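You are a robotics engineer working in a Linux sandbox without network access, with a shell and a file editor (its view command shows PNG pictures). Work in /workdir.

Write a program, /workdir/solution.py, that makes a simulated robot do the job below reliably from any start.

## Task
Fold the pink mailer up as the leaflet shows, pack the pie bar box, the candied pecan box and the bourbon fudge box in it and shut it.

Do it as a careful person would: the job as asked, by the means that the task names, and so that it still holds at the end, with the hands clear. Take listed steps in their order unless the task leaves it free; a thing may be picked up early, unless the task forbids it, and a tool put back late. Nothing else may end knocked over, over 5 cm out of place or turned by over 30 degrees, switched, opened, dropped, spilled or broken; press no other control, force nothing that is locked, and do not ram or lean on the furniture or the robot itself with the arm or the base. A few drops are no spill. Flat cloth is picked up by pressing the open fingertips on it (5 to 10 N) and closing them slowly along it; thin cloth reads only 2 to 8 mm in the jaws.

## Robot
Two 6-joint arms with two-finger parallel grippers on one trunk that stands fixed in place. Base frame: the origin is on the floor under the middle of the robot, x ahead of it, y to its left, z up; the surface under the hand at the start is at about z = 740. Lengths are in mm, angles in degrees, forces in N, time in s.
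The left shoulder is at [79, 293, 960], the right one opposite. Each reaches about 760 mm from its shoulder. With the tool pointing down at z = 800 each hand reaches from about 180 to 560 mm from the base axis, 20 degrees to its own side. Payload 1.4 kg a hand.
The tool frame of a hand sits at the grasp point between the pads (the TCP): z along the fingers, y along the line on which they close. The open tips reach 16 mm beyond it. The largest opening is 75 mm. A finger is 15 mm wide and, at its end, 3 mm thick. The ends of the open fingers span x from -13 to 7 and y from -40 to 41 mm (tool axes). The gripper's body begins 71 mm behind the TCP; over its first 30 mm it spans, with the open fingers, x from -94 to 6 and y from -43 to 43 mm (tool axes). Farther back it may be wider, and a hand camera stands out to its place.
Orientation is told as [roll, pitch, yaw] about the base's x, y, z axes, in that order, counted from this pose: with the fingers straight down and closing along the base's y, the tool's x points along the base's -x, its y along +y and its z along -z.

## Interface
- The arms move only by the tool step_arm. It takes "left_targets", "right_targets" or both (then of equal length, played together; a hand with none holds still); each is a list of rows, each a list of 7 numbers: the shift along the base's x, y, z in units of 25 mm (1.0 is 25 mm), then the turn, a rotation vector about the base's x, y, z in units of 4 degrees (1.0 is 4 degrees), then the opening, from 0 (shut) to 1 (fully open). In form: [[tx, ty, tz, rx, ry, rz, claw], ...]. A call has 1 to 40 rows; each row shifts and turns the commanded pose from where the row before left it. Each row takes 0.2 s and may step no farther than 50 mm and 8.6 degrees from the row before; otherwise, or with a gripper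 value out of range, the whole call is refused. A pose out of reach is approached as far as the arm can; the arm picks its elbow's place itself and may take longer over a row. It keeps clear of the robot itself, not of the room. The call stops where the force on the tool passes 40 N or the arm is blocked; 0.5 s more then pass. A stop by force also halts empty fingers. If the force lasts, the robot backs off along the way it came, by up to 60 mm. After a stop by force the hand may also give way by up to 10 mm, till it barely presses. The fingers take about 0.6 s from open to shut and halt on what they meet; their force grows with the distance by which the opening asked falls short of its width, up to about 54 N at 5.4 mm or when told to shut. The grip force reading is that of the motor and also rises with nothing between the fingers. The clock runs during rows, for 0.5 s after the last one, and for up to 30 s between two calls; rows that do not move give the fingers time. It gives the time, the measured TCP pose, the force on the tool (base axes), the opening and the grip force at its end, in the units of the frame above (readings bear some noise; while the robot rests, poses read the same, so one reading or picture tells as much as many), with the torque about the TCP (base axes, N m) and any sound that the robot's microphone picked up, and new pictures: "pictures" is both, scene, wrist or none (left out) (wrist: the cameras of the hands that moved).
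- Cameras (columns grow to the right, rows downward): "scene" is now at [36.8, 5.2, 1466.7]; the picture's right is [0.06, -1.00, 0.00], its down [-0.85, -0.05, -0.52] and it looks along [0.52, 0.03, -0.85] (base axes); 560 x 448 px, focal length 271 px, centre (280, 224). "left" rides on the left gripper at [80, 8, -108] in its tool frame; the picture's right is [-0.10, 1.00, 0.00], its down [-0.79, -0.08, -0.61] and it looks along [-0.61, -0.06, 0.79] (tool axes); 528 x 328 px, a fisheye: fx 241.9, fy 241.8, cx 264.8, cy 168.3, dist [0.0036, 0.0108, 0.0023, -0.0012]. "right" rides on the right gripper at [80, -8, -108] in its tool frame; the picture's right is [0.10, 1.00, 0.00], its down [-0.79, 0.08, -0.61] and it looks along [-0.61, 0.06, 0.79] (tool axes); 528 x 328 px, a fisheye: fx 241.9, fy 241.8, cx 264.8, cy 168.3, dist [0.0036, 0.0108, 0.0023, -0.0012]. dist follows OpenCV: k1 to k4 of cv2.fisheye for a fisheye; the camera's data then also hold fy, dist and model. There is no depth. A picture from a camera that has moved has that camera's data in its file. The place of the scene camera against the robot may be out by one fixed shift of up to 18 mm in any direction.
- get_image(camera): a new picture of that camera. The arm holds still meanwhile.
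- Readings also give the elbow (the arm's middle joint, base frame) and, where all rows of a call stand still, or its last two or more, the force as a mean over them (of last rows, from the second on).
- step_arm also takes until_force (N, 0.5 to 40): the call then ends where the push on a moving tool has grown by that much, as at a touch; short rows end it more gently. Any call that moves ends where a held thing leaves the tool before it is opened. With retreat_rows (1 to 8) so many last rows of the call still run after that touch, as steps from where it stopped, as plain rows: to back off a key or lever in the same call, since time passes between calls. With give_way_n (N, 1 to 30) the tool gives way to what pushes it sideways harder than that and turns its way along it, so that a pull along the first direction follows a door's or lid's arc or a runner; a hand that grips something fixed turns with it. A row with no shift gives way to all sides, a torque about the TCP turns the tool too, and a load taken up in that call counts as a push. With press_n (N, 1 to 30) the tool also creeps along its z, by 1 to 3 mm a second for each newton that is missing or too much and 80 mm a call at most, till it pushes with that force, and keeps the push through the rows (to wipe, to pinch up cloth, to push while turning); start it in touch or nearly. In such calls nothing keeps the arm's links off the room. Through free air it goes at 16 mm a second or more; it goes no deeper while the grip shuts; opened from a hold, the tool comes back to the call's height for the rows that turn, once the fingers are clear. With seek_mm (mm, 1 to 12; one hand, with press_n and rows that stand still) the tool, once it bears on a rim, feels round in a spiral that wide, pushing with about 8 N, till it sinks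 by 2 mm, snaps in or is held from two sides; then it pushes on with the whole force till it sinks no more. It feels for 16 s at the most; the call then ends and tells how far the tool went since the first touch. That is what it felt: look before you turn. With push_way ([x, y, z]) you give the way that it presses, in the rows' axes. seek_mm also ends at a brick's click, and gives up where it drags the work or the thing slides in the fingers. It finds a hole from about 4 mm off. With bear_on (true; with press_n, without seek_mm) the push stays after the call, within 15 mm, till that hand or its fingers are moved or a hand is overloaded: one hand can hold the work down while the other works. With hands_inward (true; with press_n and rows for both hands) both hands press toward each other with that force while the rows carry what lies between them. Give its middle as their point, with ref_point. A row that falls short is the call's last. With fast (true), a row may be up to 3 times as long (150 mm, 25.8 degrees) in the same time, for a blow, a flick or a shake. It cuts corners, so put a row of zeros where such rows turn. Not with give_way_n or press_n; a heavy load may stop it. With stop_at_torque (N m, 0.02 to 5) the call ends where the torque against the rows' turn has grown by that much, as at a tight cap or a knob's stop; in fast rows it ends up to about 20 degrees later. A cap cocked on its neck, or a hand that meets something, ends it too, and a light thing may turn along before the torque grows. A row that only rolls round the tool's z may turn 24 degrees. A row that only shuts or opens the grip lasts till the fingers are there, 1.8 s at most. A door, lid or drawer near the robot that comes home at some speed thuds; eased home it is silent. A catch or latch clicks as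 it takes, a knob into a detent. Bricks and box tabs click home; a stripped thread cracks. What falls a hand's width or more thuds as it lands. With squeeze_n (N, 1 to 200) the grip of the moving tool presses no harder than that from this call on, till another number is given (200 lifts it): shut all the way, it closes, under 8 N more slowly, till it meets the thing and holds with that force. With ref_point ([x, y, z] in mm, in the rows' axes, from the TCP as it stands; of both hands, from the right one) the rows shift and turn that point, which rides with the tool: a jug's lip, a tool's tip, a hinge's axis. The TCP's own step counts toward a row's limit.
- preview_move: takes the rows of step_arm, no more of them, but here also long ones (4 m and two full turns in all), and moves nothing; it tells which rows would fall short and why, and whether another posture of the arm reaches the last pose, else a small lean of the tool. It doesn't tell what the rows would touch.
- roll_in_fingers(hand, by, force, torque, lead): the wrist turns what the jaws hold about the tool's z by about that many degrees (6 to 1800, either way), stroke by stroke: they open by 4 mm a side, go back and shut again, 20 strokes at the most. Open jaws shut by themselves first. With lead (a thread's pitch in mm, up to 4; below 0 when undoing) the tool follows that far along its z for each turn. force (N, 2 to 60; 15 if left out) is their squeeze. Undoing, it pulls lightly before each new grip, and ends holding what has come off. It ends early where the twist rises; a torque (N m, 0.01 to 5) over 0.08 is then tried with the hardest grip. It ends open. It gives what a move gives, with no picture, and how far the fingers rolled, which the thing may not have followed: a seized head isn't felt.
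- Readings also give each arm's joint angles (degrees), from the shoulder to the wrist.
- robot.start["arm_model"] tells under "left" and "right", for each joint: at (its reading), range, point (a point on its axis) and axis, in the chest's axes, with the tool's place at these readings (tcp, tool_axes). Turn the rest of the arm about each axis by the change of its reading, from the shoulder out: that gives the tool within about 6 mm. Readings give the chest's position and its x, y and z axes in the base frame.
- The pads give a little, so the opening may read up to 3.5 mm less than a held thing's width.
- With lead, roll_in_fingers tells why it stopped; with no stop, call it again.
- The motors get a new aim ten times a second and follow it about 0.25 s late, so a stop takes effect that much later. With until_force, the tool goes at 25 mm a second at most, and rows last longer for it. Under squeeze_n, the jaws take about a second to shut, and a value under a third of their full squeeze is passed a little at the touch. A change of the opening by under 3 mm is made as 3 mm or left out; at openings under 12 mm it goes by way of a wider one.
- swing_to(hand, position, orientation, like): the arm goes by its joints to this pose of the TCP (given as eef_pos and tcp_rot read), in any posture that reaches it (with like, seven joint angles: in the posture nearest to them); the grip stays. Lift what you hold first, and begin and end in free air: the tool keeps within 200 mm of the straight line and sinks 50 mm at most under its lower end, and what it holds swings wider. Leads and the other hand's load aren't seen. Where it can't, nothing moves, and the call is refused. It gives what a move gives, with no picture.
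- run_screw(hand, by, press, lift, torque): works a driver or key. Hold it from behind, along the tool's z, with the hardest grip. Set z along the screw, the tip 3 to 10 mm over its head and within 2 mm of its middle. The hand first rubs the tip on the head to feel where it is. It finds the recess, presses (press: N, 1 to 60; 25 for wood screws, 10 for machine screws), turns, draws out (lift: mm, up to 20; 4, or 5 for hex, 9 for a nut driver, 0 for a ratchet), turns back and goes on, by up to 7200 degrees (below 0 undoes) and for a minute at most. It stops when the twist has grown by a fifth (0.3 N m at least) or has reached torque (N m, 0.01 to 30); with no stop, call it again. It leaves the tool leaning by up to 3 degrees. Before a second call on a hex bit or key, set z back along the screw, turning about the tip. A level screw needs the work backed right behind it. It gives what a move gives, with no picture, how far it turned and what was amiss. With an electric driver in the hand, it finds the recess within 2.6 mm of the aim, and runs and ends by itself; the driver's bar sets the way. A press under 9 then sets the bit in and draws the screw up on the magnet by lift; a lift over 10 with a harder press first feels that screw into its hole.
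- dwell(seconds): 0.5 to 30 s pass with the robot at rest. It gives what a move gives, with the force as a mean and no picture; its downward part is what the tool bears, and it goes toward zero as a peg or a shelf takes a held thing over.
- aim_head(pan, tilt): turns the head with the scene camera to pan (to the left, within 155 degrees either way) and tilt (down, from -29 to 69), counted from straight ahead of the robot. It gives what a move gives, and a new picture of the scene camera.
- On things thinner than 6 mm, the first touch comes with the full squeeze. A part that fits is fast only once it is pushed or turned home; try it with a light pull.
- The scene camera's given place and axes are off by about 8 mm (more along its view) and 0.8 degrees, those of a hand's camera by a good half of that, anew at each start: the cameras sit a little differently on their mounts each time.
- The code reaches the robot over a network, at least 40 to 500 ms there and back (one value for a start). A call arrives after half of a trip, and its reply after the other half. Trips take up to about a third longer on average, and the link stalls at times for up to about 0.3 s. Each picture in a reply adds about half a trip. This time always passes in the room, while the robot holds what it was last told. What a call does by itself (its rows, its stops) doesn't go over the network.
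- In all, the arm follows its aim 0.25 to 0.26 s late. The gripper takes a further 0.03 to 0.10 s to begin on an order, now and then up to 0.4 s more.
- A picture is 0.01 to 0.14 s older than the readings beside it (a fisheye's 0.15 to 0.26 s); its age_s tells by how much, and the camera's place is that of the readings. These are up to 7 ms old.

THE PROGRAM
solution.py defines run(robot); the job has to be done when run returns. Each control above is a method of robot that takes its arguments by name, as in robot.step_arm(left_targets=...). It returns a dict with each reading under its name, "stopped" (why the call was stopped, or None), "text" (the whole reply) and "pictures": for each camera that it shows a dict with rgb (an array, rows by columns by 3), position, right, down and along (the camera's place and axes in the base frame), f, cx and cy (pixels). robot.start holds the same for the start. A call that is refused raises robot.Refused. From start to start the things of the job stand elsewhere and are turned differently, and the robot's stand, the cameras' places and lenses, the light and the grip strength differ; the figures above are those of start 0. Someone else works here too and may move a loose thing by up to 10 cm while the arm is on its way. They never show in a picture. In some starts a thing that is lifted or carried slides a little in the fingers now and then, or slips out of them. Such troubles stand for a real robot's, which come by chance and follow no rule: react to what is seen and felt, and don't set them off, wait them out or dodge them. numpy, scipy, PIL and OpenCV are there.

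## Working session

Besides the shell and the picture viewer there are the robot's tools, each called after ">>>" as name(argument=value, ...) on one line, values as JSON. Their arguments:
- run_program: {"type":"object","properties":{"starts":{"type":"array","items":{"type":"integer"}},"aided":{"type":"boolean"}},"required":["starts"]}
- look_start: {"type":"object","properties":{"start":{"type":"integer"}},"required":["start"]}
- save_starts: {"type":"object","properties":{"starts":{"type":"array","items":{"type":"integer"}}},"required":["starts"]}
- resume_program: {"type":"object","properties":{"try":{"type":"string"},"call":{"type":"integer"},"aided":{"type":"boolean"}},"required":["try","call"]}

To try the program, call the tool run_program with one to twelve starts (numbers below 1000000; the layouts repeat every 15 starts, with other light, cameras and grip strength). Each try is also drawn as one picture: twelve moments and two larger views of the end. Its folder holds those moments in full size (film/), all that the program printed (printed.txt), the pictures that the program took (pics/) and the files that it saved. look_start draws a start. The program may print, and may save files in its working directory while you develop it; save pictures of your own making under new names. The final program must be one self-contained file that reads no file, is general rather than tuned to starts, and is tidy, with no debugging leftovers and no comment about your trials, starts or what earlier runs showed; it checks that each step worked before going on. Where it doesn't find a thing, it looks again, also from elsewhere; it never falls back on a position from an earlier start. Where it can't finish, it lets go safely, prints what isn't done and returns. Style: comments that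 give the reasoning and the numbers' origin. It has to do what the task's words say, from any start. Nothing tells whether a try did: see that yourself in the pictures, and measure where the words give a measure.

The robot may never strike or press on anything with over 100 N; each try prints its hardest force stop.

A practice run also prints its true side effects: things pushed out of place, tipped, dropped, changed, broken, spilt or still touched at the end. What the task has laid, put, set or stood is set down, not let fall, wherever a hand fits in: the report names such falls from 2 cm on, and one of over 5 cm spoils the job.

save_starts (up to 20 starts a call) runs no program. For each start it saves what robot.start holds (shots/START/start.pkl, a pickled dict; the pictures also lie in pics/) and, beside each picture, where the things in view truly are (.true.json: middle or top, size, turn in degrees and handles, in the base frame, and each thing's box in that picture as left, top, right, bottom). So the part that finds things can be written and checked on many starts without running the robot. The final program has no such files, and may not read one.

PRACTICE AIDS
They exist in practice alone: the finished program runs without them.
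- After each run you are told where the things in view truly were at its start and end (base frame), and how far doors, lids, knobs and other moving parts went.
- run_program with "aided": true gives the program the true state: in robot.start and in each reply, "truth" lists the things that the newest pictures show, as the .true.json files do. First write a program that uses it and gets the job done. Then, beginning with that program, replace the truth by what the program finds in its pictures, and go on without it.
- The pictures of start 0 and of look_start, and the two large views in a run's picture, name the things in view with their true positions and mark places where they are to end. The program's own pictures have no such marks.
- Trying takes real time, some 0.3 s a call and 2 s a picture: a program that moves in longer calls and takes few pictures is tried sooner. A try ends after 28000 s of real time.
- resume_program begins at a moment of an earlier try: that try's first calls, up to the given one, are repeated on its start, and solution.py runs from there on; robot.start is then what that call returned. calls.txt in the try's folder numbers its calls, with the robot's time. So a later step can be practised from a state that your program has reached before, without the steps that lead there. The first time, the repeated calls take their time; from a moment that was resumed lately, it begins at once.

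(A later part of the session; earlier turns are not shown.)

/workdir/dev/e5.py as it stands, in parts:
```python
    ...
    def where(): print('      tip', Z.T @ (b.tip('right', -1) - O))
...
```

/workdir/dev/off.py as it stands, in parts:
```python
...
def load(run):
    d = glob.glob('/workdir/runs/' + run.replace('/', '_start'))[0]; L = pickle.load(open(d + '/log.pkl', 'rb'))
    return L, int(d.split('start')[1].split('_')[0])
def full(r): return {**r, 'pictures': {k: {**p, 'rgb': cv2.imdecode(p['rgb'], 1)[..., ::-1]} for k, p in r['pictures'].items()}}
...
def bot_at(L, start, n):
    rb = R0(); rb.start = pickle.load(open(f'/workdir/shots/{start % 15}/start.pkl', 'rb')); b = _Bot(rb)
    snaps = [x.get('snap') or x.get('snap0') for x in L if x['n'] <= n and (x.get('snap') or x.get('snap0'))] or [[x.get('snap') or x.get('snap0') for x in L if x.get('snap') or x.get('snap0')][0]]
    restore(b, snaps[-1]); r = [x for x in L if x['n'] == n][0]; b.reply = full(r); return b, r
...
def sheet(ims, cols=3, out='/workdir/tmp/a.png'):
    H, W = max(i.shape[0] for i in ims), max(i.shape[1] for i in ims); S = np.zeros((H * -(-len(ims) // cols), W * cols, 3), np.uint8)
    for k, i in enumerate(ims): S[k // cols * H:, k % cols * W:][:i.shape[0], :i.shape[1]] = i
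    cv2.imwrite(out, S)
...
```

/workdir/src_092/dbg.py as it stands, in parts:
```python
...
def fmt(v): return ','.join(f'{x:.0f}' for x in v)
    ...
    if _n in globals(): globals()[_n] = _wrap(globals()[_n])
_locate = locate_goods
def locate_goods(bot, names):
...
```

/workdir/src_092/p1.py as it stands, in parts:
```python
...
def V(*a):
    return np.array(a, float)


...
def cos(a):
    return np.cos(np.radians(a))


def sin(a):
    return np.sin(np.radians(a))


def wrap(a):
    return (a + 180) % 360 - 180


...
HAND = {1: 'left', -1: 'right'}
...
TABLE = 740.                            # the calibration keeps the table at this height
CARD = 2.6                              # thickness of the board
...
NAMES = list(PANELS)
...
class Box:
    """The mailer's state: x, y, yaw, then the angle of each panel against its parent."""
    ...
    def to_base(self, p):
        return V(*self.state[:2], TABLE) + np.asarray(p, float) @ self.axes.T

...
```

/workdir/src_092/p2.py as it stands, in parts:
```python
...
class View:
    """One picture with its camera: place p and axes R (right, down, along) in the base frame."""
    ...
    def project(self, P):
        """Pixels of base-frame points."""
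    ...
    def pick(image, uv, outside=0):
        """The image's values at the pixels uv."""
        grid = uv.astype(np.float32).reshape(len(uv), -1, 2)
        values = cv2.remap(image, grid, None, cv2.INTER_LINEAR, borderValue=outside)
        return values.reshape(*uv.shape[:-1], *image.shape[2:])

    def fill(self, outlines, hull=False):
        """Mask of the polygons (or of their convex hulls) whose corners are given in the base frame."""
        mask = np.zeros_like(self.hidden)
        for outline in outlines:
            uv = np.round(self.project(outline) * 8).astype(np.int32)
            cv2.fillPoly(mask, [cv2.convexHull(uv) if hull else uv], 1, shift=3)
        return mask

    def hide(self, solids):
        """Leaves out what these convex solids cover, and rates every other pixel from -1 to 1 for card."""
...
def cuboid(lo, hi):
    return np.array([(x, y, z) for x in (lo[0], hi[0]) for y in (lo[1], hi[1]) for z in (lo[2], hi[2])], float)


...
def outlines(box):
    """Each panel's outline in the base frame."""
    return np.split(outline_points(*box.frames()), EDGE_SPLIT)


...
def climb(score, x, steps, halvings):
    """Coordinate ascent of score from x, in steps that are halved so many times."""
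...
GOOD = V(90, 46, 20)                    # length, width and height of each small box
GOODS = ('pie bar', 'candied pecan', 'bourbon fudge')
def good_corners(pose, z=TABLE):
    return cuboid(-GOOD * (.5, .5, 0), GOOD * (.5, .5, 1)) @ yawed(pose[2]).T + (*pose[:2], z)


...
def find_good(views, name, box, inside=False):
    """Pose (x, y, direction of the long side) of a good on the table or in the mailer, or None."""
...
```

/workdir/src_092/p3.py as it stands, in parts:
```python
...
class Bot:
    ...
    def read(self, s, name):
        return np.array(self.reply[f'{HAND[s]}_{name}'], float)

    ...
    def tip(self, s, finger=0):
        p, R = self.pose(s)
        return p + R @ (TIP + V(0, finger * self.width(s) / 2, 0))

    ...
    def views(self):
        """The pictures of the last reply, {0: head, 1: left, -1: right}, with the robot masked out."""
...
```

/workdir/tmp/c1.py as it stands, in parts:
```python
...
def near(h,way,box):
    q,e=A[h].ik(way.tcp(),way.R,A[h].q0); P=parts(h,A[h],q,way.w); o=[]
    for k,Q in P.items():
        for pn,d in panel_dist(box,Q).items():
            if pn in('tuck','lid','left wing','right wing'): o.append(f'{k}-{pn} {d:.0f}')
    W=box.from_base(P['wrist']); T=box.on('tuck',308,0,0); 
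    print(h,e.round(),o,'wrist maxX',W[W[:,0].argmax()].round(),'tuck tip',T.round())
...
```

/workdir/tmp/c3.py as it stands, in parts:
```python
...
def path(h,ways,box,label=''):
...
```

```bash
cd /workdir && ls -t dev | head -20; ls shots | wc -l; ls shots/101 shots/101/pics 2>/dev/null; ls -d runs/08[2-9]_* runs/09*_* | wc -l; nproc; free -g | head -2; for f in $(ls -t dev | head -12); do echo "$f: $(head -1 dev/$f | cut -c1-150)"; done
```

```text
gv.py
rw.py
dry2.py
cal.py
scn.py
pics.py
sheet.py
ev.py
st.py
ing.py
off.py
e38.py
core.py
fit0.py
see.py
e37.py
ops.py
e36.py
e35.py
e34.py
55
shots/101:
pics
start.pkl

shots/101/pics:
000_left.json
000_left.png
000_left.true.json
000_right.json
000_right.png
000_right.true.json
000_scene.json
000_scene.png
000_scene.true.json
70
2
               total        used        free      shared  buff/cache   available
Mem:               3           0           3           0           0           3
gv.py: # gv.py RUN/START calls... : pictures of these calls with the true goods
rw.py: exec(open('/workdir/dev/off.py').read().replace("__main__","x"))
dry2.py: # dry run of the new program: ideal arms, expected states
cal.py: # cal.py RUN/START ... : replay the calibration from a log
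scn.py: # scn.py RUN/START ...: all head pictures of a try, cropped to the mailer
pics.py: # pics.py RUN/START cam first last [cols] [scale]: sheet of a try's own pictures
sheet.py: # contact sheet: last open view and final view of each try of a run
ev.py: # ev.py RUN/START ... : re-measure every logged survey, print the errors
st.py: import pickle,sys,glob
ing.py: # in-box goods detection on all surveys of runs given
off.py: # offline helpers for logs of the new program
e38.py: def job(b):
```

```bash
cd /workdir && cat > dev/gset.py <<'E'
# gset.py RUN/START ... : labelled views of the goods -> tmp/gs/*.pkl
exec(open('/workdir/dev/off.py').read().replace("__main__","x"))
import os
os.makedirs('/workdir/tmp/gs', exist_ok=True)
for run in sys.argv[1:]:
    out = f"/workdir/tmp/gs/{run.replace('/', '_')}.pkl"
    if os.path.exists(out): continue
    try: L, st = load(run)
    except Exception as e: continue
    if not any(x.get('snap') or x.get('snap0') for x in L): continue
    C = []; grp = []
    for r in L:
        tag = r['tag'].split(':')[0]
        if not r.get('pictures') or tag not in ('locate_goods', 'pick') or 'truth' not in r: continue
        try: b, _ = bot_at(L, st, r['n'])
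        except Exception as e: print(run, e); break
        vs = [(s, r['pictures'][HAND.get(s, 'scene')], v.p, v.R, cv2.imencode('.png', v.hidden)[1]) for s, v in b.views().items()]
        T = {n: (V(*t['centre']), t['yaw'] + 90, t['tilt']) for t in r['truth'] for n in GOODS if t['name'] == n + ' box'}
        if tag == 'pick': C.append(dict(run=run, n=r['n'], kind='wrist', views=vs, T=T, box=b.box.state, gauge=G['gauge'], tip=b.tip(vs[0][0])))
        else:
            grp.append((vs[0], T))
            if len(grp) == 3:
                C.append(dict(run=run, n=r['n'], kind='head', views=[g[0] for g in grp], T={**grp[0][1], **grp[1][1], **grp[2][1]}, box=b.box.state, gauge=G['gauge'])); grp = []
    pickle.dump(C, open(out, 'wb')); print(run, len(C), end='; ')
E
python3 dev/gset.py $(ls -d runs/08[2-9]_* runs/09[12]_* | sed 's#runs/##; s#_start#/#'); du -sh tmp/gs
```

```text
082/10 7; 082/13 7; 082/14 5; 082/2 6; 082/5 3; 082/7 7; 083/1 7; 083/11 1; 083/12 4; 083/17 4; 083/20 5; 083/24 7; 083/29 5; 083/3 5; 083/6 3; 083/8 15; 084/11 9; 084/12 4; 084/17 8; 084/19 7; 084/3 8; 084/6 8; 085/12 0; 086/11 5; 087/15 7; 087/18 7; 087/26 5; 087/27 9; 087/28 6; 087/32 9; 087/34 7; 087/35 5; 087/39 8; 087/44 7; 091/107 13; 091/108 13; 091/116 11; 091/128 15; 091/207 13; 091/208 13; 091/211 11; 091/212 15; 091/213 11; 091/214 11; 092/202 15; 092/207 13; 092/208 13; 092/211 11; 092/215 9; 092/216 13; 092/217 9; 092/218 15; 092/219 11; 092/220 11; 092/221 3; 092/222 33; 290M	tmp/gs
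```

```bash
cd /workdir && cat > dev/gl.py <<'E'
exec(open('/workdir/dev/off.py').read().replace("__main__","x"))
from multiprocessing import Pool
def mkviews(c):
    out = []
    for s, pic, p, R, hid in c['views']:
        rgb = cv2.imdecode(pic['rgb'], 1)[..., ::-1]; v = View({**pic, 'rgb': rgb}, p, R); v.hidden = cv2.imdecode(hid, 0); v.hide([]) if 0 else None; v.rgb = rgb; out.append(v)
    return out
def cases():
    for f in sorted(glob.glob('/workdir/tmp/gs/*.pkl')): yield from pickle.load(open(f, 'rb'))
def truth(c):
    return {n: V(*(p[:2] + c['gauge'][:2]), yaw) for n, (p, yaw, tilt) in c['T'].items() if abs(p[2] - 750) < 1.5 and tilt < 5}
def boxof(c): b = Box(); b.state = c['box']; return b
def target(c):
    T = truth(c); n = min(T, key=lambda n: np.linalg.norm(T[n][:2] - c['tip'][:2]), default=None)
    return n if n and np.linalg.norm(T[n][:2] - c['tip'][:2]) < 130 else None
E
cat > dev/gc.py <<'E'
exec(open('/workdir/dev/gl.py').read())
H, W, seen = [], [], set()
for c in cases():
    vs = mkviews(c)
    for n, P in truth(c).items():
        key = c['run'], n, c['kind'], c['n'] > 200
        if key in seen or c['kind'] == 'wrist' and n != target(c): continue
        v = vs[0 if c['kind'] == 'wrist' or P[1] > 0 else 1]; u = v.project(V(*P[:2], 755)); r = 70 if c['kind'] == 'wrist' else 24
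        t = cv2.resize(cv2.getRectSubPix(np.ascontiguousarray(v.rgb[..., ::-1]), (2 * r, 2 * r), tuple(map(float, u))), (56, 56), interpolation=cv2.INTER_AREA)
        seen.add(key); (W if c['kind'] == 'wrist' else H).append((n, t))
sheet([t for n, t in sorted(H, key=lambda a: a[0])] + [t for n, t in sorted(W, key=lambda a: a[0])], 28); print(len(H), len(W))
E
python3 dev/gc.py
```

```text
248 241
```

View /workdir/tmp/a.png

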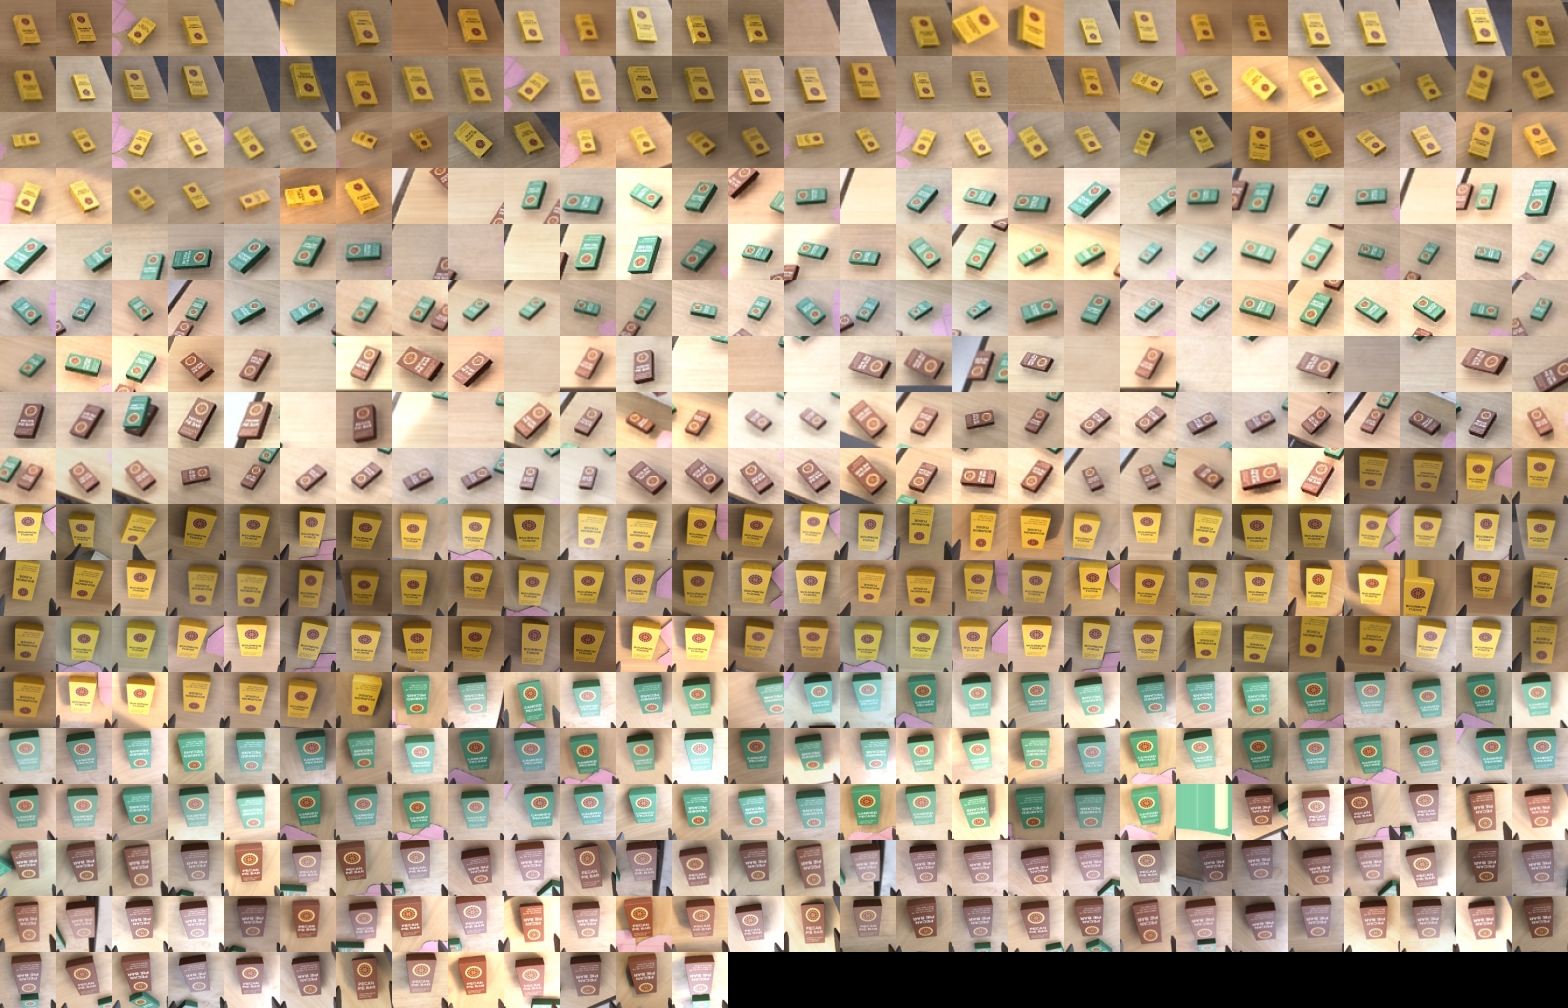

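```bash
cd /workdir && cat > dev/ge.py <<'E'
# ge.py : evaluates find_good on the labelled set
exec(open('/workdir/dev/gl.py').read())
if len(sys.argv) > 1: exec(open(sys.argv[1]).read())
import inspect
def one(f):
    out = []
    for c in pickle.load(open(f, 'rb')):
        if c['kind'] == 'head' and c['run'] < '09': continue
        vs = mkviews(c); T = truth(c); b = boxof(c)
        for n in (GOODS if c['kind'] == 'head' else [target(c)]):
            if n is None: continue
            G.pop('dbg', 0)
            kw = dict(near=c['tip']) if c['kind'] == 'wrist' and 'near' in inspect.signature(find_good).parameters else {}
            p = find_good(vs, n, b, **kw)
            if n not in T: e = None if p is None else V(999, 999, 0)
            else: e = V(np.nan, np.nan, np.nan) if p is None else V(*(p[:2] - T[n][:2]), wrap(2 * (p[2] - T[n][2])) / 2)
            out.append((c['run'], c['n'], c['kind'], n, e, p, T.get(n), G.get('dbg')))
    return out
cv2.setNumThreads(1); t = time.time()
R = sum(Pool(2).map(one, sorted(glob.glob('/workdir/tmp/gs/*.pkl')), 1), []); pickle.dump(R, open('/workdir/tmp/ge.pkl', 'wb'))
for kind in ('head', 'wrist'):
    for n in GOODS:
        E = np.array([r[4] for r in R if r[2] == kind and r[3] == n and r[6] is not None]); ok = np.linalg.norm(E[:, :2], axis=1) < 20
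        print(kind, n, len(E), 'missed', np.isnan(E[:, 0]).sum(), 'wrong', (~ok).sum() - np.isnan(E[:, 0]).sum(), 'p50/p95/max', np.percentile(abs(E[ok]), [50, 95, 100], axis=0).round(1).tolist(), 'absent', sum(r[2] == kind and r[3] == n and r[6] is None for r in R))
k = 0
for r in R:
    if r[4] is not None and not (np.linalg.norm(r[4][:2]) < 10 and abs(r[4][2]) < 10) and (k := k + 1) < 40: print(*r[:4], 'None' if r[5] is None else fmt(r[5]), 'T', None if r[6] is None else fmt(r[6]), r[7] if r[7] is not None else '')
print(f'{time.time() - t:.0f}s')
E
OMP_NUM_THREADS=1 python3 dev/ge.py
```

```text
head pie bar 106 missed 2 wrong 0 p50/p95/max [[3.5, 3.1, 2.0], [11.0, 11.9, 5.0], [14.0, 12.0, 20.0]] absent 56
head candied pecan 142 missed 15 wrong 3 p50/p95/max [[3.2, 3.9, 2.0], [10.2, 10.9, 5.0], [16.0, 15.0, 7.0]] absent 20
head bourbon fudge 162 missed 0 wrong 0 p50/p95/max [[4.8, 3.7, 1.0], [11.6, 10.0, 5.0], [17.0, 13.0, 8.0]] absent 0
wrist pie bar 84 missed 2 wrong 5 p50/p95/max [[2.5, 1.7, 1.0], [12.1, 7.9, 2.0], [16.5, 13.2, 10.0]] absent 0
wrist candied pecan 77 missed 1 wrong 1 p50/p95/max [[4.0, 2.0, 1.0], [13.0, 7.0, 2.0], [15.8, 7.8, 3.0]] absent 0
wrist bourbon fudge 109 missed 0 wrong 1 p50/p95/max [[5.6, 2.2, 1.0], [13.7, 10.1, 2.0], [17.5, 13.0, 3.0]] absent 0
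082/13 31 wrist bourbon fudge 494,-210,136 T 503,-201,138 
082/14 18 wrist pie bar 290,323,114 T 312,320,112 
082/14 27 wrist bourbon fudge 368,-216,143 T 378,-222,142 
082/14 281 wrist pie bar 370,498,-1 T 384,501,178 
082/14 291 wrist candied pecan 472,405,86 T 484,404,85 
082/7 268 wrist candied pecan 594,486,170 T 580,452,-7 
083/1 18 wrist candied pecan 353,325,69 T 369,318,246 
083/11 18 wrist bourbon fudge 485,-417,91 T 499,-405,91 
083/20 313 wrist bourbon fudge 359,-438,-4 T 348,-431,-4 
083/29 18 wrist pie bar 290,323,113 T 312,320,112 
083/29 27 wrist bourbon fudge 368,-216,143 T 377,-222,142 
083/29 288 wrist pie bar 371,496,179 T 383,500,178 
083/29 298 wrist candied pecan 474,404,86 T 485,404,85 
083/3 18 wrist pie bar 596,353,77 T 598,341,76 
083/6 18 wrist bourbon fudge 288,-388,148 T 305,-387,-31 
084/11 18 wrist bourbon fudge 485,-417,91 T 499,-405,91 
084/11 265 wrist pie bar 408,490,75 T 400,484,256 
084/11 290 wrist bourbon fudge 420,-439,-1 T 431,-438,180 
084/11 306 wrist bourbon fudge 421,-439,-1 T 432,-438,181 
084/11 322 wrist bourbon fudge 416,-439,-1 T 428,-438,181 
084/11 338 wrist bourbon fudge 418,-440,0 T 429,-439,181 
084/3 18 wrist pie bar 596,353,78 T 598,341,76 
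084/6 18 wrist bourbon fudge 288,-388,149 T 305,-387,-31 
086/11 293 wrist bourbon fudge 420,-440,-2 T 431,-438,180 
086/11 319 wrist bourbon fudge 419,-442,0 T 430,-441,182 
086/11 345 wrist bourbon fudge 418,-440,0 T 430,-438,182 
086/11 371 wrist bourbon fudge 417,-442,0 T 429,-439,181 
087/15 18 wrist bourbon fudge 417,-347,38 T 421,-357,36 
087/15 27 wrist pie bar 573,287,49 T 589,273,47 
087/15 284 wrist bourbon fudge 420,-441,0 T 410,-438,-1 
087/18 18 wrist pie bar 594,354,77 T 598,341,76 
087/26 18 wrist bourbon fudge 486,-416,91 T 499,-405,91 
087/26 282 wrist pie bar 408,489,75 T 399,483,256 
087/26 306 wrist bourbon fudge 420,-438,-1 T 431,-437,180 
087/28 35 wrist bourbon fudge 493,-208,136 T 503,-201,138 
087/35 292 wrist bourbon fudge 420,-439,0 T 409,-433,-1 
087/44 18 wrist pie bar 290,323,113 T 312,320,112 
087/44 27 wrist bourbon fudge 368,-216,143 T 377,-222,142 
087/44 284 wrist pie bar 368,498,0 T 384,501,179 
373s
```

```bash
cd /workdir && cat > dev/gp.py <<'E'
import pickle, numpy as np
f=lambda v: None if v is None else ','.join(f'{x:.0f}' for x in v)
for r in pickle.load(open('/workdir/tmp/ge.pkl','rb')):
    if r[4] is not None and not (np.linalg.norm(r[4][:2]) < 25 and abs(r[4][2]) < 9): print(*r[:4], f(r[5]), 'T', f(r[6]), r[7] if r[7] is not None else '')
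E
python3 dev/gp.py; sed -i 's/^k = 0$/exec(open("\/workdir\/dev\/gp.py").read()); R = []/; s/axis=1) < 20/axis=1) < 25/' dev/ge.py
```

```text
082/7 268 wrist candied pecan 594,486,170 T 580,452,-7 
091/108 47 head candied pecan None T 505,542,-29 
091/108 51 head pie bar 501,398,160 T 509,408,178 
091/116 20 wrist bourbon fudge 487,-374,89 T 502,-342,91 
091/116 287 head pie bar 755,-68,84 T None 
091/116 303 head pie bar 755,-78,83 T None 
092/219 31 wrist pie bar 367,324,116 T 375,321,107 
092/219 307 wrist pie bar 336,408,7 T 348,414,177 
092/222 41 head pie bar None T 379,408,0 
092/222 45 head pie bar None T 379,408,0 
092/222 49 head pie bar 378,396,160 T 379,408,0 
092/222 299 wrist pie bar None T 381,413,0 
092/222 308 wrist pie bar 696,-133,96 T 381,413,0 
092/222 317 wrist pie bar None T 381,413,0 
092/222 328 head candied pecan None T 503,413,179 
092/222 332 head candied pecan None T 503,413,179 
092/222 336 head candied pecan None T 503,413,179 
092/222 342 head candied pecan None T 503,413,179 
092/222 346 head candied pecan 501,514,104 T 503,413,179 
092/222 347 wrist candied pecan None T 503,413,179 
092/222 355 head candied pecan None T 503,413,179 
092/222 359 head candied pecan None T 503,413,179 
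092/222 363 head candied pecan None T 503,413,179 
092/222 369 head candied pecan None T 503,413,179 
092/222 373 head candied pecan None T 503,413,179 
092/222 377 head candied pecan None T 503,413,179 
092/222 382 head candied pecan None T 503,413,179 
092/222 386 head candied pecan None T 503,413,179 
092/222 390 head candied pecan None T 503,413,179 
092/222 395 head candied pecan None T 503,413,179 
092/222 399 head candied pecan 501,518,110 T 503,413,179 
```

```bash
cd /workdir && cat > dev/gs.py <<'E'
exec(open('/workdir/dev/gl.py').read())
R = {(r[0], r[1], r[3]): r for r in pickle.load(open('/workdir/tmp/ge.pkl', 'rb'))}
D = []; seen = set()
for c in cases():
    if c['kind'] == 'head' and c['run'] < '09': continue
    vs = None
    for n, P in truth(c).items():
        r = R.get((c['run'], c['n'], n))
        if r is None: continue
        key = c['run'], n, c['kind'], tuple((P[:2] // 30).tolist())
        if key in seen: continue
        seen.add(key); vs = vs or mkviews(c)
        if r[5] is not None and np.linalg.norm(r[4][:2]) < 25 and abs(r[4][2]) < 9: P = r[5]
        v = vs[0 if c['kind'] == 'wrist' or P[1] > 0 else 1]
        m = v.fill([good_corners(P)], hull=True); k = 5 if c['kind'] == 'wrist' else 1
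        inner = (cv2.erode(m, np.ones((3, 3)), iterations=k) > 0) & (v.hidden == 0); ring = (cv2.dilate(m, np.ones((3, 3)), iterations=7 * k) > cv2.dilate(m, np.ones((3, 3)), iterations=2 * k)) & (v.hidden == 0)
        if inner.sum() < 30: continue
        shown = (v.hidden == 0) & (cv2.dilate(v.fill(outlines(boxof(c))), np.ones((3, 3))) == 0)
        table = v.fill([cuboid((300, -430, TABLE), (650, 430, TABLE))], hull=True).astype(bool) & shown
        D.append((c['run'], c['n'], c['kind'], n, v.log[inner][::max(1, inner.sum() // 150)], np.median(v.log[ring], 0), np.median(v.log[table if table.any() else shown], 0)))
pickle.dump(D, open('/workdir/tmp/gs.pkl', 'wb'))
import matplotlib; matplotlib.use('Agg'); import matplotlib.pyplot as plt
fig, A = plt.subplots(2, 3, figsize=(16, 10)); col = dict(zip(GOODS, 'rgy')); ch = lambda l: V(l[0] - l[1], l[1] - l[2], l[1])
for run, k, kind, n, px, loc, glo in D:
    g = ch(np.median(px, 0)); mk = dict(color=col[n], marker='x' if '222' in run else 'o' if kind == 'head' else '+', ms=10 if '222' in run else 4)
    for j, ref in enumerate((0, ch(glo), ch(loc))):
        d = g - ref; A[0, j].plot(d[0], d[1], **mk); A[1, j].plot(d[0], d[2], **mk)
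        if j < 2: d = ch(loc) - ref; A[0, j].plot(d[0], d[1], 'k.', ms=2); A[1, j].plot(d[0], d[2], 'k.', ms=2)
for j, t in enumerate(('abs', 'global', 'local')): A[0, j].set_title(t + ' red/yellow'); A[1, j].set_title('red/G'); A[0, j].grid(); A[1, j].grid()
plt.tight_layout(); plt.savefig('/workdir/tmp/a.png', dpi=90)
E
python3 -c "import matplotlib" && python3 dev/gs.py
```

```text
Traceback (most recent call last):
  File "<string>", line 1, in <module>
    import matplotlib
ModuleNotFoundError: No module named 'matplotlib'
```

```bash
cd /workdir && python3 - <<'E'
s=open('dev/gs.py').read(); s=s[:s.index('import matplotlib')]; open('dev/gs.py','w').write(s)
E
python3 dev/gs.py; cat > dev/gq.py <<'E'
import pickle, numpy as np, cv2
D = pickle.load(open('/workdir/tmp/gs.pkl', 'rb')); ch = lambda l: np.array([l[0] - l[1], l[1] - l[2], l[1]])
S = np.full((2, 3, 500, 500, 3), 255, np.uint8); col = {'pie bar': (0, 0, 220), 'candied pecan': (0, 160, 0), 'bourbon fudge': (0, 180, 220)}
def at(x, y, k=250): return int(250 + x * 300), int(300 - y * k)
for im in S.reshape(-1, 500, 500, 3):
    for t in np.arange(-1.2, 1.3, .2): c = (0, 0, 0) if abs(t) < .01 else (215,) * 3; cv2.line(im, at(t, -2), at(t, 2), c); cv2.line(im, at(-2, t), at(2, t), c)
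for run, k, kind, n, px, loc, glo in D:
    g = ch(np.median(px, 0))
    for j, ref in enumerate((np.array([0, 0, 5.]), ch(glo), ch(loc))):
        for d, c, r in ((g - ref, col[n], 2),) + (((ch(loc) - ref, (90, 90, 90), 1),) if j < 2 else ()):
            for i in (0, 1):
                if '222' in run: cv2.drawMarker(S[i, j], at(d[0], d[1 + i]), c, 1, 9)
                else: cv2.circle(S[i, j], at(d[0], d[1 + i]), r, c, -1 if kind == 'head' else 1)
for j, t in enumerate(('abs', 'global', 'local')):
    for i, u in enumerate(('red/yellow', 'red/G')): cv2.putText(S[i, j], t + ' ' + u, (5, 20), 0, .6, (0, 0, 0))
cv2.imwrite('/workdir/tmp/a.png', np.vstack([np.hstack(r) for r in S]))
E
python3 dev/gq.py
```

```text
(no output)
```

View /workdir/tmp/a.png

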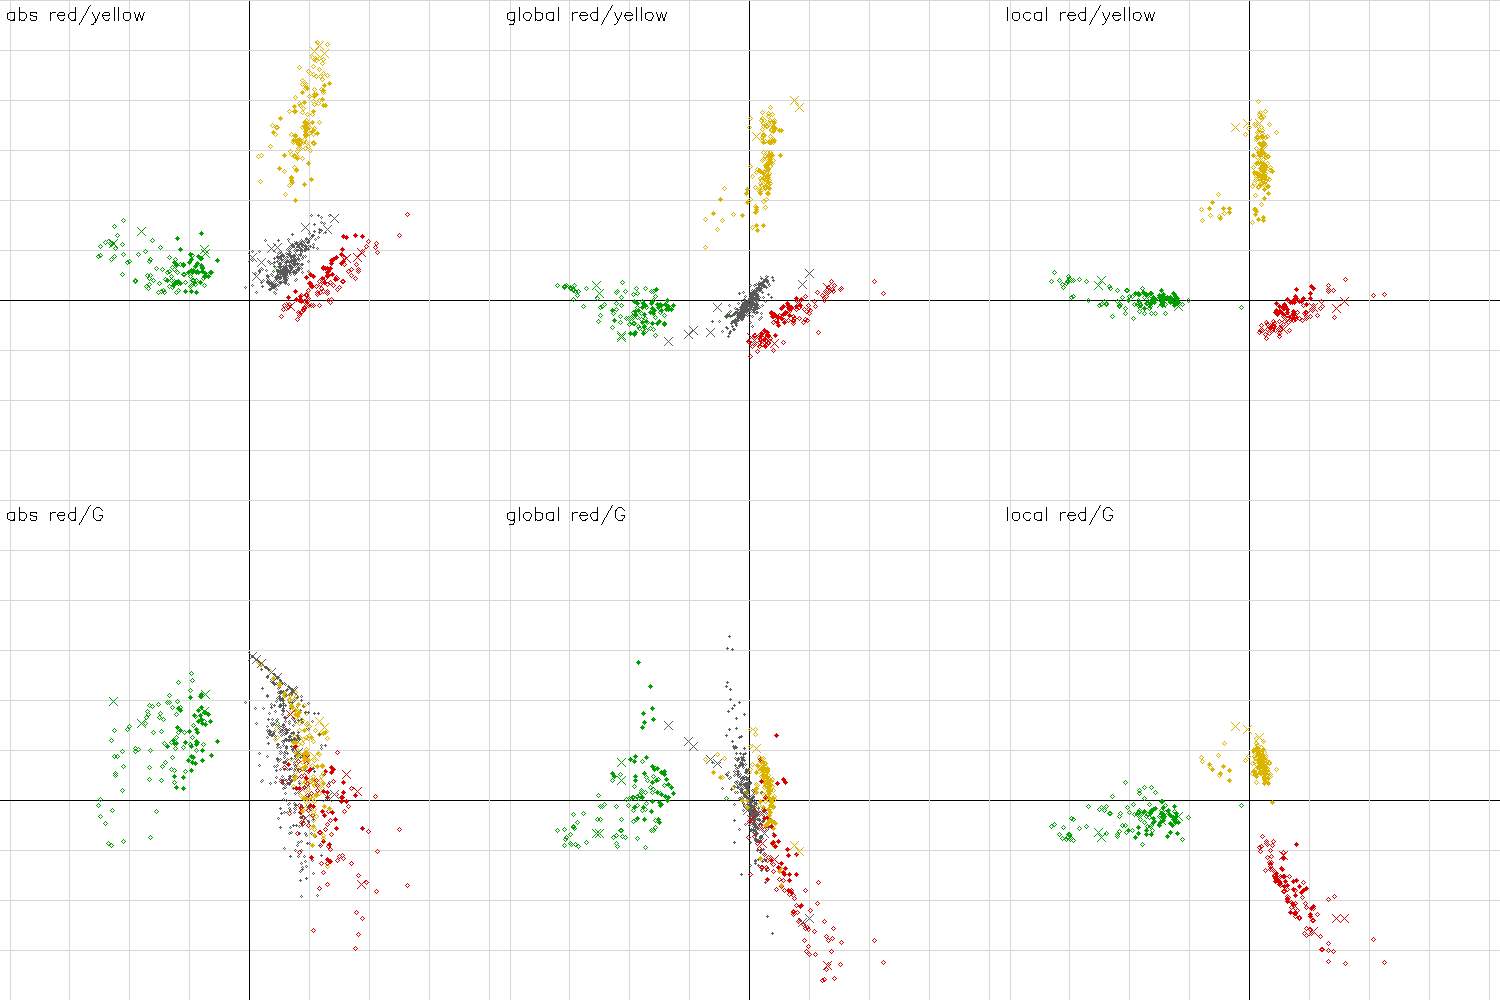

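```bash
cd /workdir && cat dev/ing.py; cat > tmp/fg.py <<'E'
def against_wood(view, shown):
    """Redness, yellowness and brightness of each pixel against the wood round it, and where that wood is.

    Sunlight and overexposure change the wood's colour across the table by as much as a good differs from it."""
    colour = view.log @ np.float32([[1, 0, 0], [-1, 1, 1], [0, -1, 0]])
    red, yellow = colour[..., 0], colour[..., 1]
    wood = shown & (red > 0) & (yellow > 0) & (yellow < .42) & (red - yellow < .07)       # wood in any light
    size = round(110 * view.f[0] / (view.p[2] - TABLE))                                 # 110 mm in pixels
    for _ in range(2):
        sums = np.dstack([colour, np.ones_like(red)]) * wood[..., None]
        sums = cv2.blur(cv2.blur(sums, (size, size)), (size, size)) + .03 * sums.mean((0, 1)) + 1e-9
        rest = colour - sums[..., :3] / sums[..., 3:]
        wood = shown & (abs(rest[..., 0]) < .06) & (abs(rest[..., 1]) < .1)
    return *np.moveaxis(rest, 2, 0), wood


def colour_map(view, name, box, inside):
    shown = (view.hidden == 0) & (cv2.dilate(view.fill(outlines(box)), np.ones((3, 3))) == 0)
    red, yellow, light, wood = against_wood(view, shown)
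    rating = {'pie bar': np.min([(red - yellow - .07) / .05, (red + .03) / .04, (yellow + .24) / .05, -light / .1], 0),
              'candied pecan': np.minimum((yellow - red - .08) / .06, (-red - .09) / .06),
              'bourbon fudge': (yellow - .16) / .1}[name]
    if inside:      # only what shows through the mailer's opening; there shaded card is as red as the pie bar box
        wings = [P for panel, P in zip(NAMES, outlines(box)) if 'wing' in panel]
        opening = view.fill([box.to_base(cuboid((-60, -92, 65), (60, 92, 65)))], hull=True)
        shown = (view.hidden == 0) & (opening > view.fill(wings))
        if name == 'pie bar':
            card = np.percentile(yellow[view.fill(outlines(box)) > 0], 35)
            rating = np.min([(yellow - card - .08) / .04, (.25 - yellow) / .1, (red + .03) / .05], 0)
        return np.clip(rating, -1, 1) * shown, np.zeros_like(red)
    return np.clip(rating, -1, 1) * shown, np.where(shown, wood, .6).astype(np.float32)


def find_good(views, name, box, inside=False, near=None):
    maps = [colour_map(view, name, box, inside) for view in views]
    px, z = 4, TABLE + CARD * inside
    xs, ys = np.arange(130, 820, px), np.arange(-660, 700, px)
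    plan = np.stack([*np.meshgrid(xs, ys, indexing='ij'), np.full((len(xs), len(ys)), z + 14)], -1)
    colour, wood = zip(*[[view.pick(a, view.project(plan)) for a in pair] for view, pair in zip(views, maps)])
    colour, wood = sum(colour) / np.maximum(1, np.count_nonzero(colour, axis=0), dtype=np.float32), np.max(wood, 0)
    possible = plan[..., 0] < 730 if near is None else np.linalg.norm(plan[..., :2] - near[:2], axis=2) < 130
    u, v = np.mgrid[-20:21, -20:21] * px
    best = (-np.inf,); S = []
    for yaw in range(0, 180, 12):
        # Distance outside the good's rectangle: its colour within, wood in a ring round it.
        d = np.maximum(abs(u * cos(yaw) + v * sin(yaw)) - GOOD[0] / 2, abs(v * cos(yaw) - u * sin(yaw)) - GOOD[1] / 2)
        within, ring = (k.astype(np.float32) / k.sum() for k in (d < 0, (d > 10) & (d < 24)))
        score = np.where(possible, cv2.filter2D(colour, -1, within - ring / 2) + cv2.filter2D(wood, -1, ring), -9); S.append(score)
        i, j = np.unravel_index(score.argmax(), score.shape)      # no hand reaches farther
        best = max(best, (score[i, j], (xs[i], ys[j], yaw)))

    def masks(pose):
        corners = good_corners(pose, z)         # in the mailer, neighbours hide all but the top
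        return [view.fill([corners[1::2] if inside else corners], hull=True) for view in views]

    def match(pose):
        return sum(float((mask * m[0]).sum()) for mask, m in zip(masks(pose), maps))

    pose, score = climb(match, best[1], (6, 6, 8), 3)
    around = np.linalg.norm(plan[..., :2] - pose[:2], axis=2)
    shown = sum(np.count_nonzero(mask * m[0]) for mask, m in zip(masks(pose), maps))
    S = np.max(S, 0); S[around < 75] = -9; i, j = np.unravel_index(S.argmax(), S.shape)
    G['dbg'] = np.round([best[0], S[i, j], xs[i], ys[j], score / max(1, shown), wood[(around > 52) & (around < 70)].mean(), *pose[:2]], 2).tolist()
    if pose[0] > 730:
        return None         # one of the leaflet's drawings, which have paper round them
    return pose if score > (.1 if inside else .2) * shown and shown > .4 * max(map(np.sum, masks(pose))) else None
E
cat >> dev/gp.py <<'E'
RR = pickle.load(open('/workdir/tmp/ge.pkl','rb'))
for kind in ('head', 'wrist'):
    for n in ('pie bar', 'candied pecan', 'bourbon fudge'):
        Q = [r for r in RR if r[2] == kind and r[3] == n and r[7] and r[6] is not None and np.linalg.norm(r[4][:2]) < 25]; A = np.array([r[7] for r in Q])
        if not len(A): continue
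        print(kind, n, 'best', np.percentile(A[:, 0], [0, 5, 50]).round(2), 'second', np.percentile(A[:, 1], [50, 95, 100]).round(2), 'share', np.percentile(A[:, 4], [0, 5, 50]).round(2), 'worst', *[(Q[k][0], Q[k][1], Q[k][7][:4]) for k in np.argsort(A[:, 0] - A[:, 1])[:2]])
        B = np.array([r[7] for r in RR if r[2] == kind and r[3] == n and r[7] and r[6] is None])
        if len(B): print('   absent best', np.percentile(B[:, 0], [50, 95, 100]).round(2), 'share', np.percentile(B[:, 4], [50, 95, 100]).round(2))
E
OMP_NUM_THREADS=1 python3 dev/ge.py tmp/fg.py | cut -c1-260
```

```text
# in-box goods detection on all surveys of runs given
exec(open('/workdir/dev/off.py').read())
import inspect
for run in sys.argv[1:]:
    L,st=load(run)
    for r in L:
        if not r['tag'].startswith('survey') or len(r['pictures'])!=3: continue
        nxt=[x['n'] for x in L if x['n']>=r['n'] and x.get('snap')]
        if not nxt: continue
        b,_=bot_at(L,st,nxt[0]); b.reply=full(r); tb=true_box(r['T'])
        if tb['left outer']<80 or abs(b.box.pose[2])>30 or not b.brought: continue
        views=list(b.views().values()); o=f"{run} {r['n']}"
        for n in GOODS:
            t=r['T'][n+' box']; c=tb.from_base(V(*t['centre'])); ins=abs(c[0])<70 and abs(c[1])<100
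            p=find_good(views,n,b.box,inside=True); o+=f" | {n[:3]} "+(f"T[{fmt([*c[:2],wrap(2*(t['yaw']+90-tb.pose[2]))/2])}]" if ins else 'out')
            o+=' None' if p is None else f" [{fmt([*b.box.from_base(V(*p[:2],TABLE))[:2],wrap(2*(p[2]-b.box.pose[2]))/2])}]"
            o+=' %.2f %.2f'%G.get('q',(0,0))
        print(o)
head pie bar 106 missed 3 wrong 3 p50/p95/max [[3.6, 3.8, 1.0], [12.0, 12.3, 18.1], [16.2, 23.2, 44.0]] absent 56
head candied pecan 142 missed 11 wrong 0 p50/p95/max [[3.4, 3.5, 2.0], [10.6, 12.0, 5.0], [14.5, 14.2, 8.0]] absent 20
head bourbon fudge 162 missed 0 wrong 0 p50/p95/max [[4.6, 3.6, 1.0], [12.0, 9.5, 4.0], [16.2, 12.2, 7.0]] absent 0
wrist pie bar 84 missed 1 wrong 0 p50/p95/max [[2.9, 1.7, 1.0], [15.3, 9.7, 2.0], [22.0, 13.2, 16.0]] absent 0
wrist candied pecan 77 missed 1 wrong 1 p50/p95/max [[4.0, 2.0, 1.0], [13.2, 6.9, 2.0], [15.8, 7.8, 2.0]] absent 0
wrist bourbon fudge 109 missed 0 wrong 1 p50/p95/max [[5.6, 2.2, 1.0], [13.8, 10.1, 2.0], [16.5, 13.0, 2.0]] absent 0
082/7 268 wrist candied pecan 596,486,170 T 580,452,-7 [2.18, 0.98, 710.0, 560.0, 0.84, 0.91, 595.5, 485.5]
084/17 301 wrist pie bar None T 417,500,1 [0.78, 0.73, 510.0, 424.0, -0.03, 0.36, 416.0, 500.5]
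091/107 42 wrist pie bar 290,238,172 T 298,241,-20 [1.9, 1.12, 394.0, 284.0, 0.79, 0.69, 290.0, 237.5]
091/108 19 head pie bar None T 598,341,76 [1.82, 1.62, 578.0, 344.0, 1.0, 0.77, 734.5, 163.5]
091/108 19 head candied pecan None T 505,542,-29 [1.72, 1.66, 498.0, 548.0, 0.09, 0.99, 293.0, -176.0]
091/108 25 head candied pecan None T 505,542,-29 [1.72, 1.66, 498.0, 548.0, 0.07, 1.0, 290.0, -176.0]
091/108 36 head candied pecan None T 505,542,-29 [1.72, 1.7, 498.0, 548.0, 0.1, 0.99, 293.0, -176.0]
091/108 51 head pie bar None T 509,408,178 [1.81, 1.63, 474.0, 392.0, 0.99, 0.83, 737.5, 164.75]
091/108 302 head pie bar None T 506,411,178 [1.76, 1.76, 462.0, 396.0, 0.75, 0.55, 738.75, 142.0]
091/108 302 head candied pecan None T 502,545,-29 [1.77, 1.71, 498.0, 548.0, 0.03, 0.91, 388.0, -408.0]
091/108 314 head candied pecan None T 502,545,-29 [1.77, 1.69, 498.0, 548.0, 0.03, 0.91, 386.5, -408.0]
091/116 20 wrist bourbon fudge 487,-374,89 T 502,-342,91 [2.03, 0.87, 558.0, -496.0, 0.86, 0.79, 486.75, -374.25]
092/216 320 head pie bar 707,211,72 T None [2.16, 1.52, 726.0, 4.0, 0.98, 0.99, 706.75, 211.25]
092/216 337 head pie bar 706,213,74 T None [2.17, 1.52, 726.0, 4.0, 0.97, 0.98, 706.0, 212.75]
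092/219 31 wrist pie bar 362,321,123 T 375,321,107 [1.9, 1.56, 278.0, 248.0, 0.84, 0.8, 362.25, 320.75]
092/219 307 wrist pie bar 336,407,8 T 348,414,177 [1.87, 1.15, 414.0, 404.0, 0.87, 0.77, 336.0, 407.25]
092/222 19 head pie bar 316,280,108 T 307,307,-54 [1.79, 1.48, 722.0, -132.0, 0.83, 0.71, 316.0, 280.0]
092/222 30 head pie bar 314,283,108 T 307,307,-54 [1.79, 1.49, 722.0, -132.0, 0.84, 0.69, 314.5, 283.0]
092/222 41 head pie bar 372,389,136 T 379,408,0 [1.9, 1.49, 722.0, -132.0, 0.87, 0.78, 372.0, 388.75]
092/222 45 head pie bar 399,392,88 T 379,408,0 [1.98, 1.42, 718.0, -136.0, 0.8, 0.72, 398.75, 391.75]
092/222 49 head pie bar 377,396,157 T 379,408,0 [1.95, 1.5, 722.0, -132.0, 0.87, 0.85, 377.25, 396.0]
092/222 60 head pie bar 380,390,160 T 379,408,0 [1.85, 1.8, 502.0, 356.0, 0.9, 0.7, 380.0, 390.0]
092/222 298 head pie bar 381,396,162 T 381,413,0 [1.88, 1.84, 502.0, 360.0, 0.89, 0.69, 380.75, 396.0]
092/222 307 head pie bar 380,396,160 T 381,413,0 [1.87, 1.81, 502.0, 360.0, 0.89, 0.71, 380.0, 396.0]
092/222 316 head pie bar 377,390,148 T 381,413,0 [1.87, 1.83, 502.0, 360.0, 0.87, 0.71, 377.0, 390.0]
092/222 328 head pie bar 505,360,4 T None [1.92, 1.24, 562.0, 616.0, 0.32, 0.69, 505.0, 360.0]
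092/222 332 head pie bar 511,368,10 T None [1.52, 1.32, 418.0, 608.0, 0.51, 0.68, 510.75, 368.0]
092/222 332 head candied pecan None T 503,413,179 [1.12, 1.11, 358.0, -84.0, 0.0, 0.75, 562.0, -384.0]
092/222 336 head pie bar 508,369,5 T None [1.83, 1.22, 566.0, 616.0, 0.33, 0.7, 508.0, 369.0]
092/222 342 head pie bar 502,360,7 T None [1.9, 1.22, 562.0, 616.0, 0.3, 0.69, 502.0, 360.0]
092/222 346 head pie bar 513,371,12 T None [1.53, 1.32, 418.0, 608.0, 0.57, 0.67, 513.0, 371.0]
092/222 346 head candied pecan None T 503,413,179 [1.12, 1.1, 338.0, -60.0, 0.0, 0.76, 562.0, -384.0]
092/222 347 wrist candied pecan None T 503,413,179 [0.85, 0.85, 406.0, 584.0, 0.0, 0.43, 359.5, 645.5]
092/222 355 head pie bar 504,362,7 T None [1.89, 1.21, 538.0, 616.0, 0.28, 0.69, 503.5, 361.5]
092/222 359 head pie bar 512,369,12 T None [1.53, 1.29, 414.0, 608.0, 0.55, 0.67, 511.5, 369.0]
092/222 359 head candied pecan None T 503,413,179 [1.13, 1.11, 338.0, -60.0, 0.0, 0.76, 558.0, -384.0]
092/222 363 head pie bar 511,369,10 T None [1.82, 1.23, 610.0, 616.0, 0.34, 0.71, 511.0, 369.0]
092/222 369 head pie bar 500,360,4 T None [1.92, 1.2, 550.0, 612.0, 0.3, 0.69, 500.5, 360.0]
092/222 373 head pie bar 511,369,12 T None [1.56, 1.33, 422.0, 608.0, 0.53, 0.67, 510.75, 368.75]
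092/222 373 head candied pecan None T 503,413,179 [1.12, 1.11, 358.0, -84.0, 0.0, 0.76, 562.0, -384.0]
092/222 377 head pie bar 508,366,10 T None [1.86, 1.25, 586.0, 616.0, 0.33, 0.69, 508.0, 366.0]
092/222 382 head pie bar 505,360,4 T None [1.9, 1.22, 518.0, 616.0, 0.31, 0.69, 505.0, 360.0]
092/222 386 head pie bar 512,370,8 T None [1.54, 1.33, 422.0, 608.0, 0.53, 0.66, 512.25, 369.5]
092/222 386 head candied pecan None T 503,413,179 [1.12, 1.11, 358.0, -84.0, 0.0, 0.75, 562.0, -384.0]
092/222 390 head pie bar 508,368,10 T None [1.84, 1.23, 586.0, 616.0, 0.34, 0.69, 508.0, 368.25]
092/222 395 head pie bar 502,360,8 T None [1.91, 1.23, 526.0, 616.0, 0.31, 0.69, 502.0, 360.0]
092/222 399 head pie bar 516,368,16 T None [1.55, 1.3, 418.0, 604.0, 0.57, 0.66, 516.0, 368.0]
092/222 399 head candied pecan None T 503,413,179 [1.12, 1.11, 358.0, -84.0, 0.0, 0.76, 542.0, -400.0]
head pie bar best [1.8 1.9 2.2] second [1.1 1.9 2.2] share [0.5 0.5 0.6] worst ('091/108', 36, [1.84, 1.83, 718.0, 168.0]) ('091/108', 47, [1.83, 1.82, 718.0, 168.0])
   absent best [1.3 1.9 2.2] share [0.4 1.  1. ]
head candied pecan best [1.6 1.6 2.2] second [1.1 1.1 1.6] share [0.2 0.3 0.6] worst ('091/108', 47, [1.71, 1.63, 382.0, -404.0]) ('091/108', 51, [1.57, 1.45, 382.0, -408.0])
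   absent best [1.1 1.2 1.7] share [0. 0. 0.]
head bourbon fudge best [2.1 2.2 2.4] second [1.1 1.1 1.2] share [0.7 0.7 0.9] worst ('092/219', 19, [2.1, 1.1, 558.0, -284.0]) ('091/208', 19, [2.21, 1.11, 546.0, 228.0])
wrist pie bar best [1.2 1.7 2.1] second [1.  1.1 1.6] share [0.3 0.6 0.7] worst ('092/219', 31, [1.9, 1.56, 278.0, 248.0]) ('083/8', 296, [1.17, 0.82, 522.0, 420.0])
wrist candied pecan best [1.7 1.8 2.1] second [1.  1.1 1.2] share [0.5 0.6 0.7] worst ('087/39', 292, [1.74, 0.96, 602.0, 432.0]) ('087/39', 303, [1.68, 0.88, 594.0, 424.0])
wrist bourbon fudge best [1.5 2.  2.2] second [1.  1.1 1.2] share [0.4 0.7 0.8] worst ('092/219', 20, [1.54, 0.93, 410.0, -460.0]) ('083/20', 18, [1.96, 1.08, 442.0, -436.0])
428s
```

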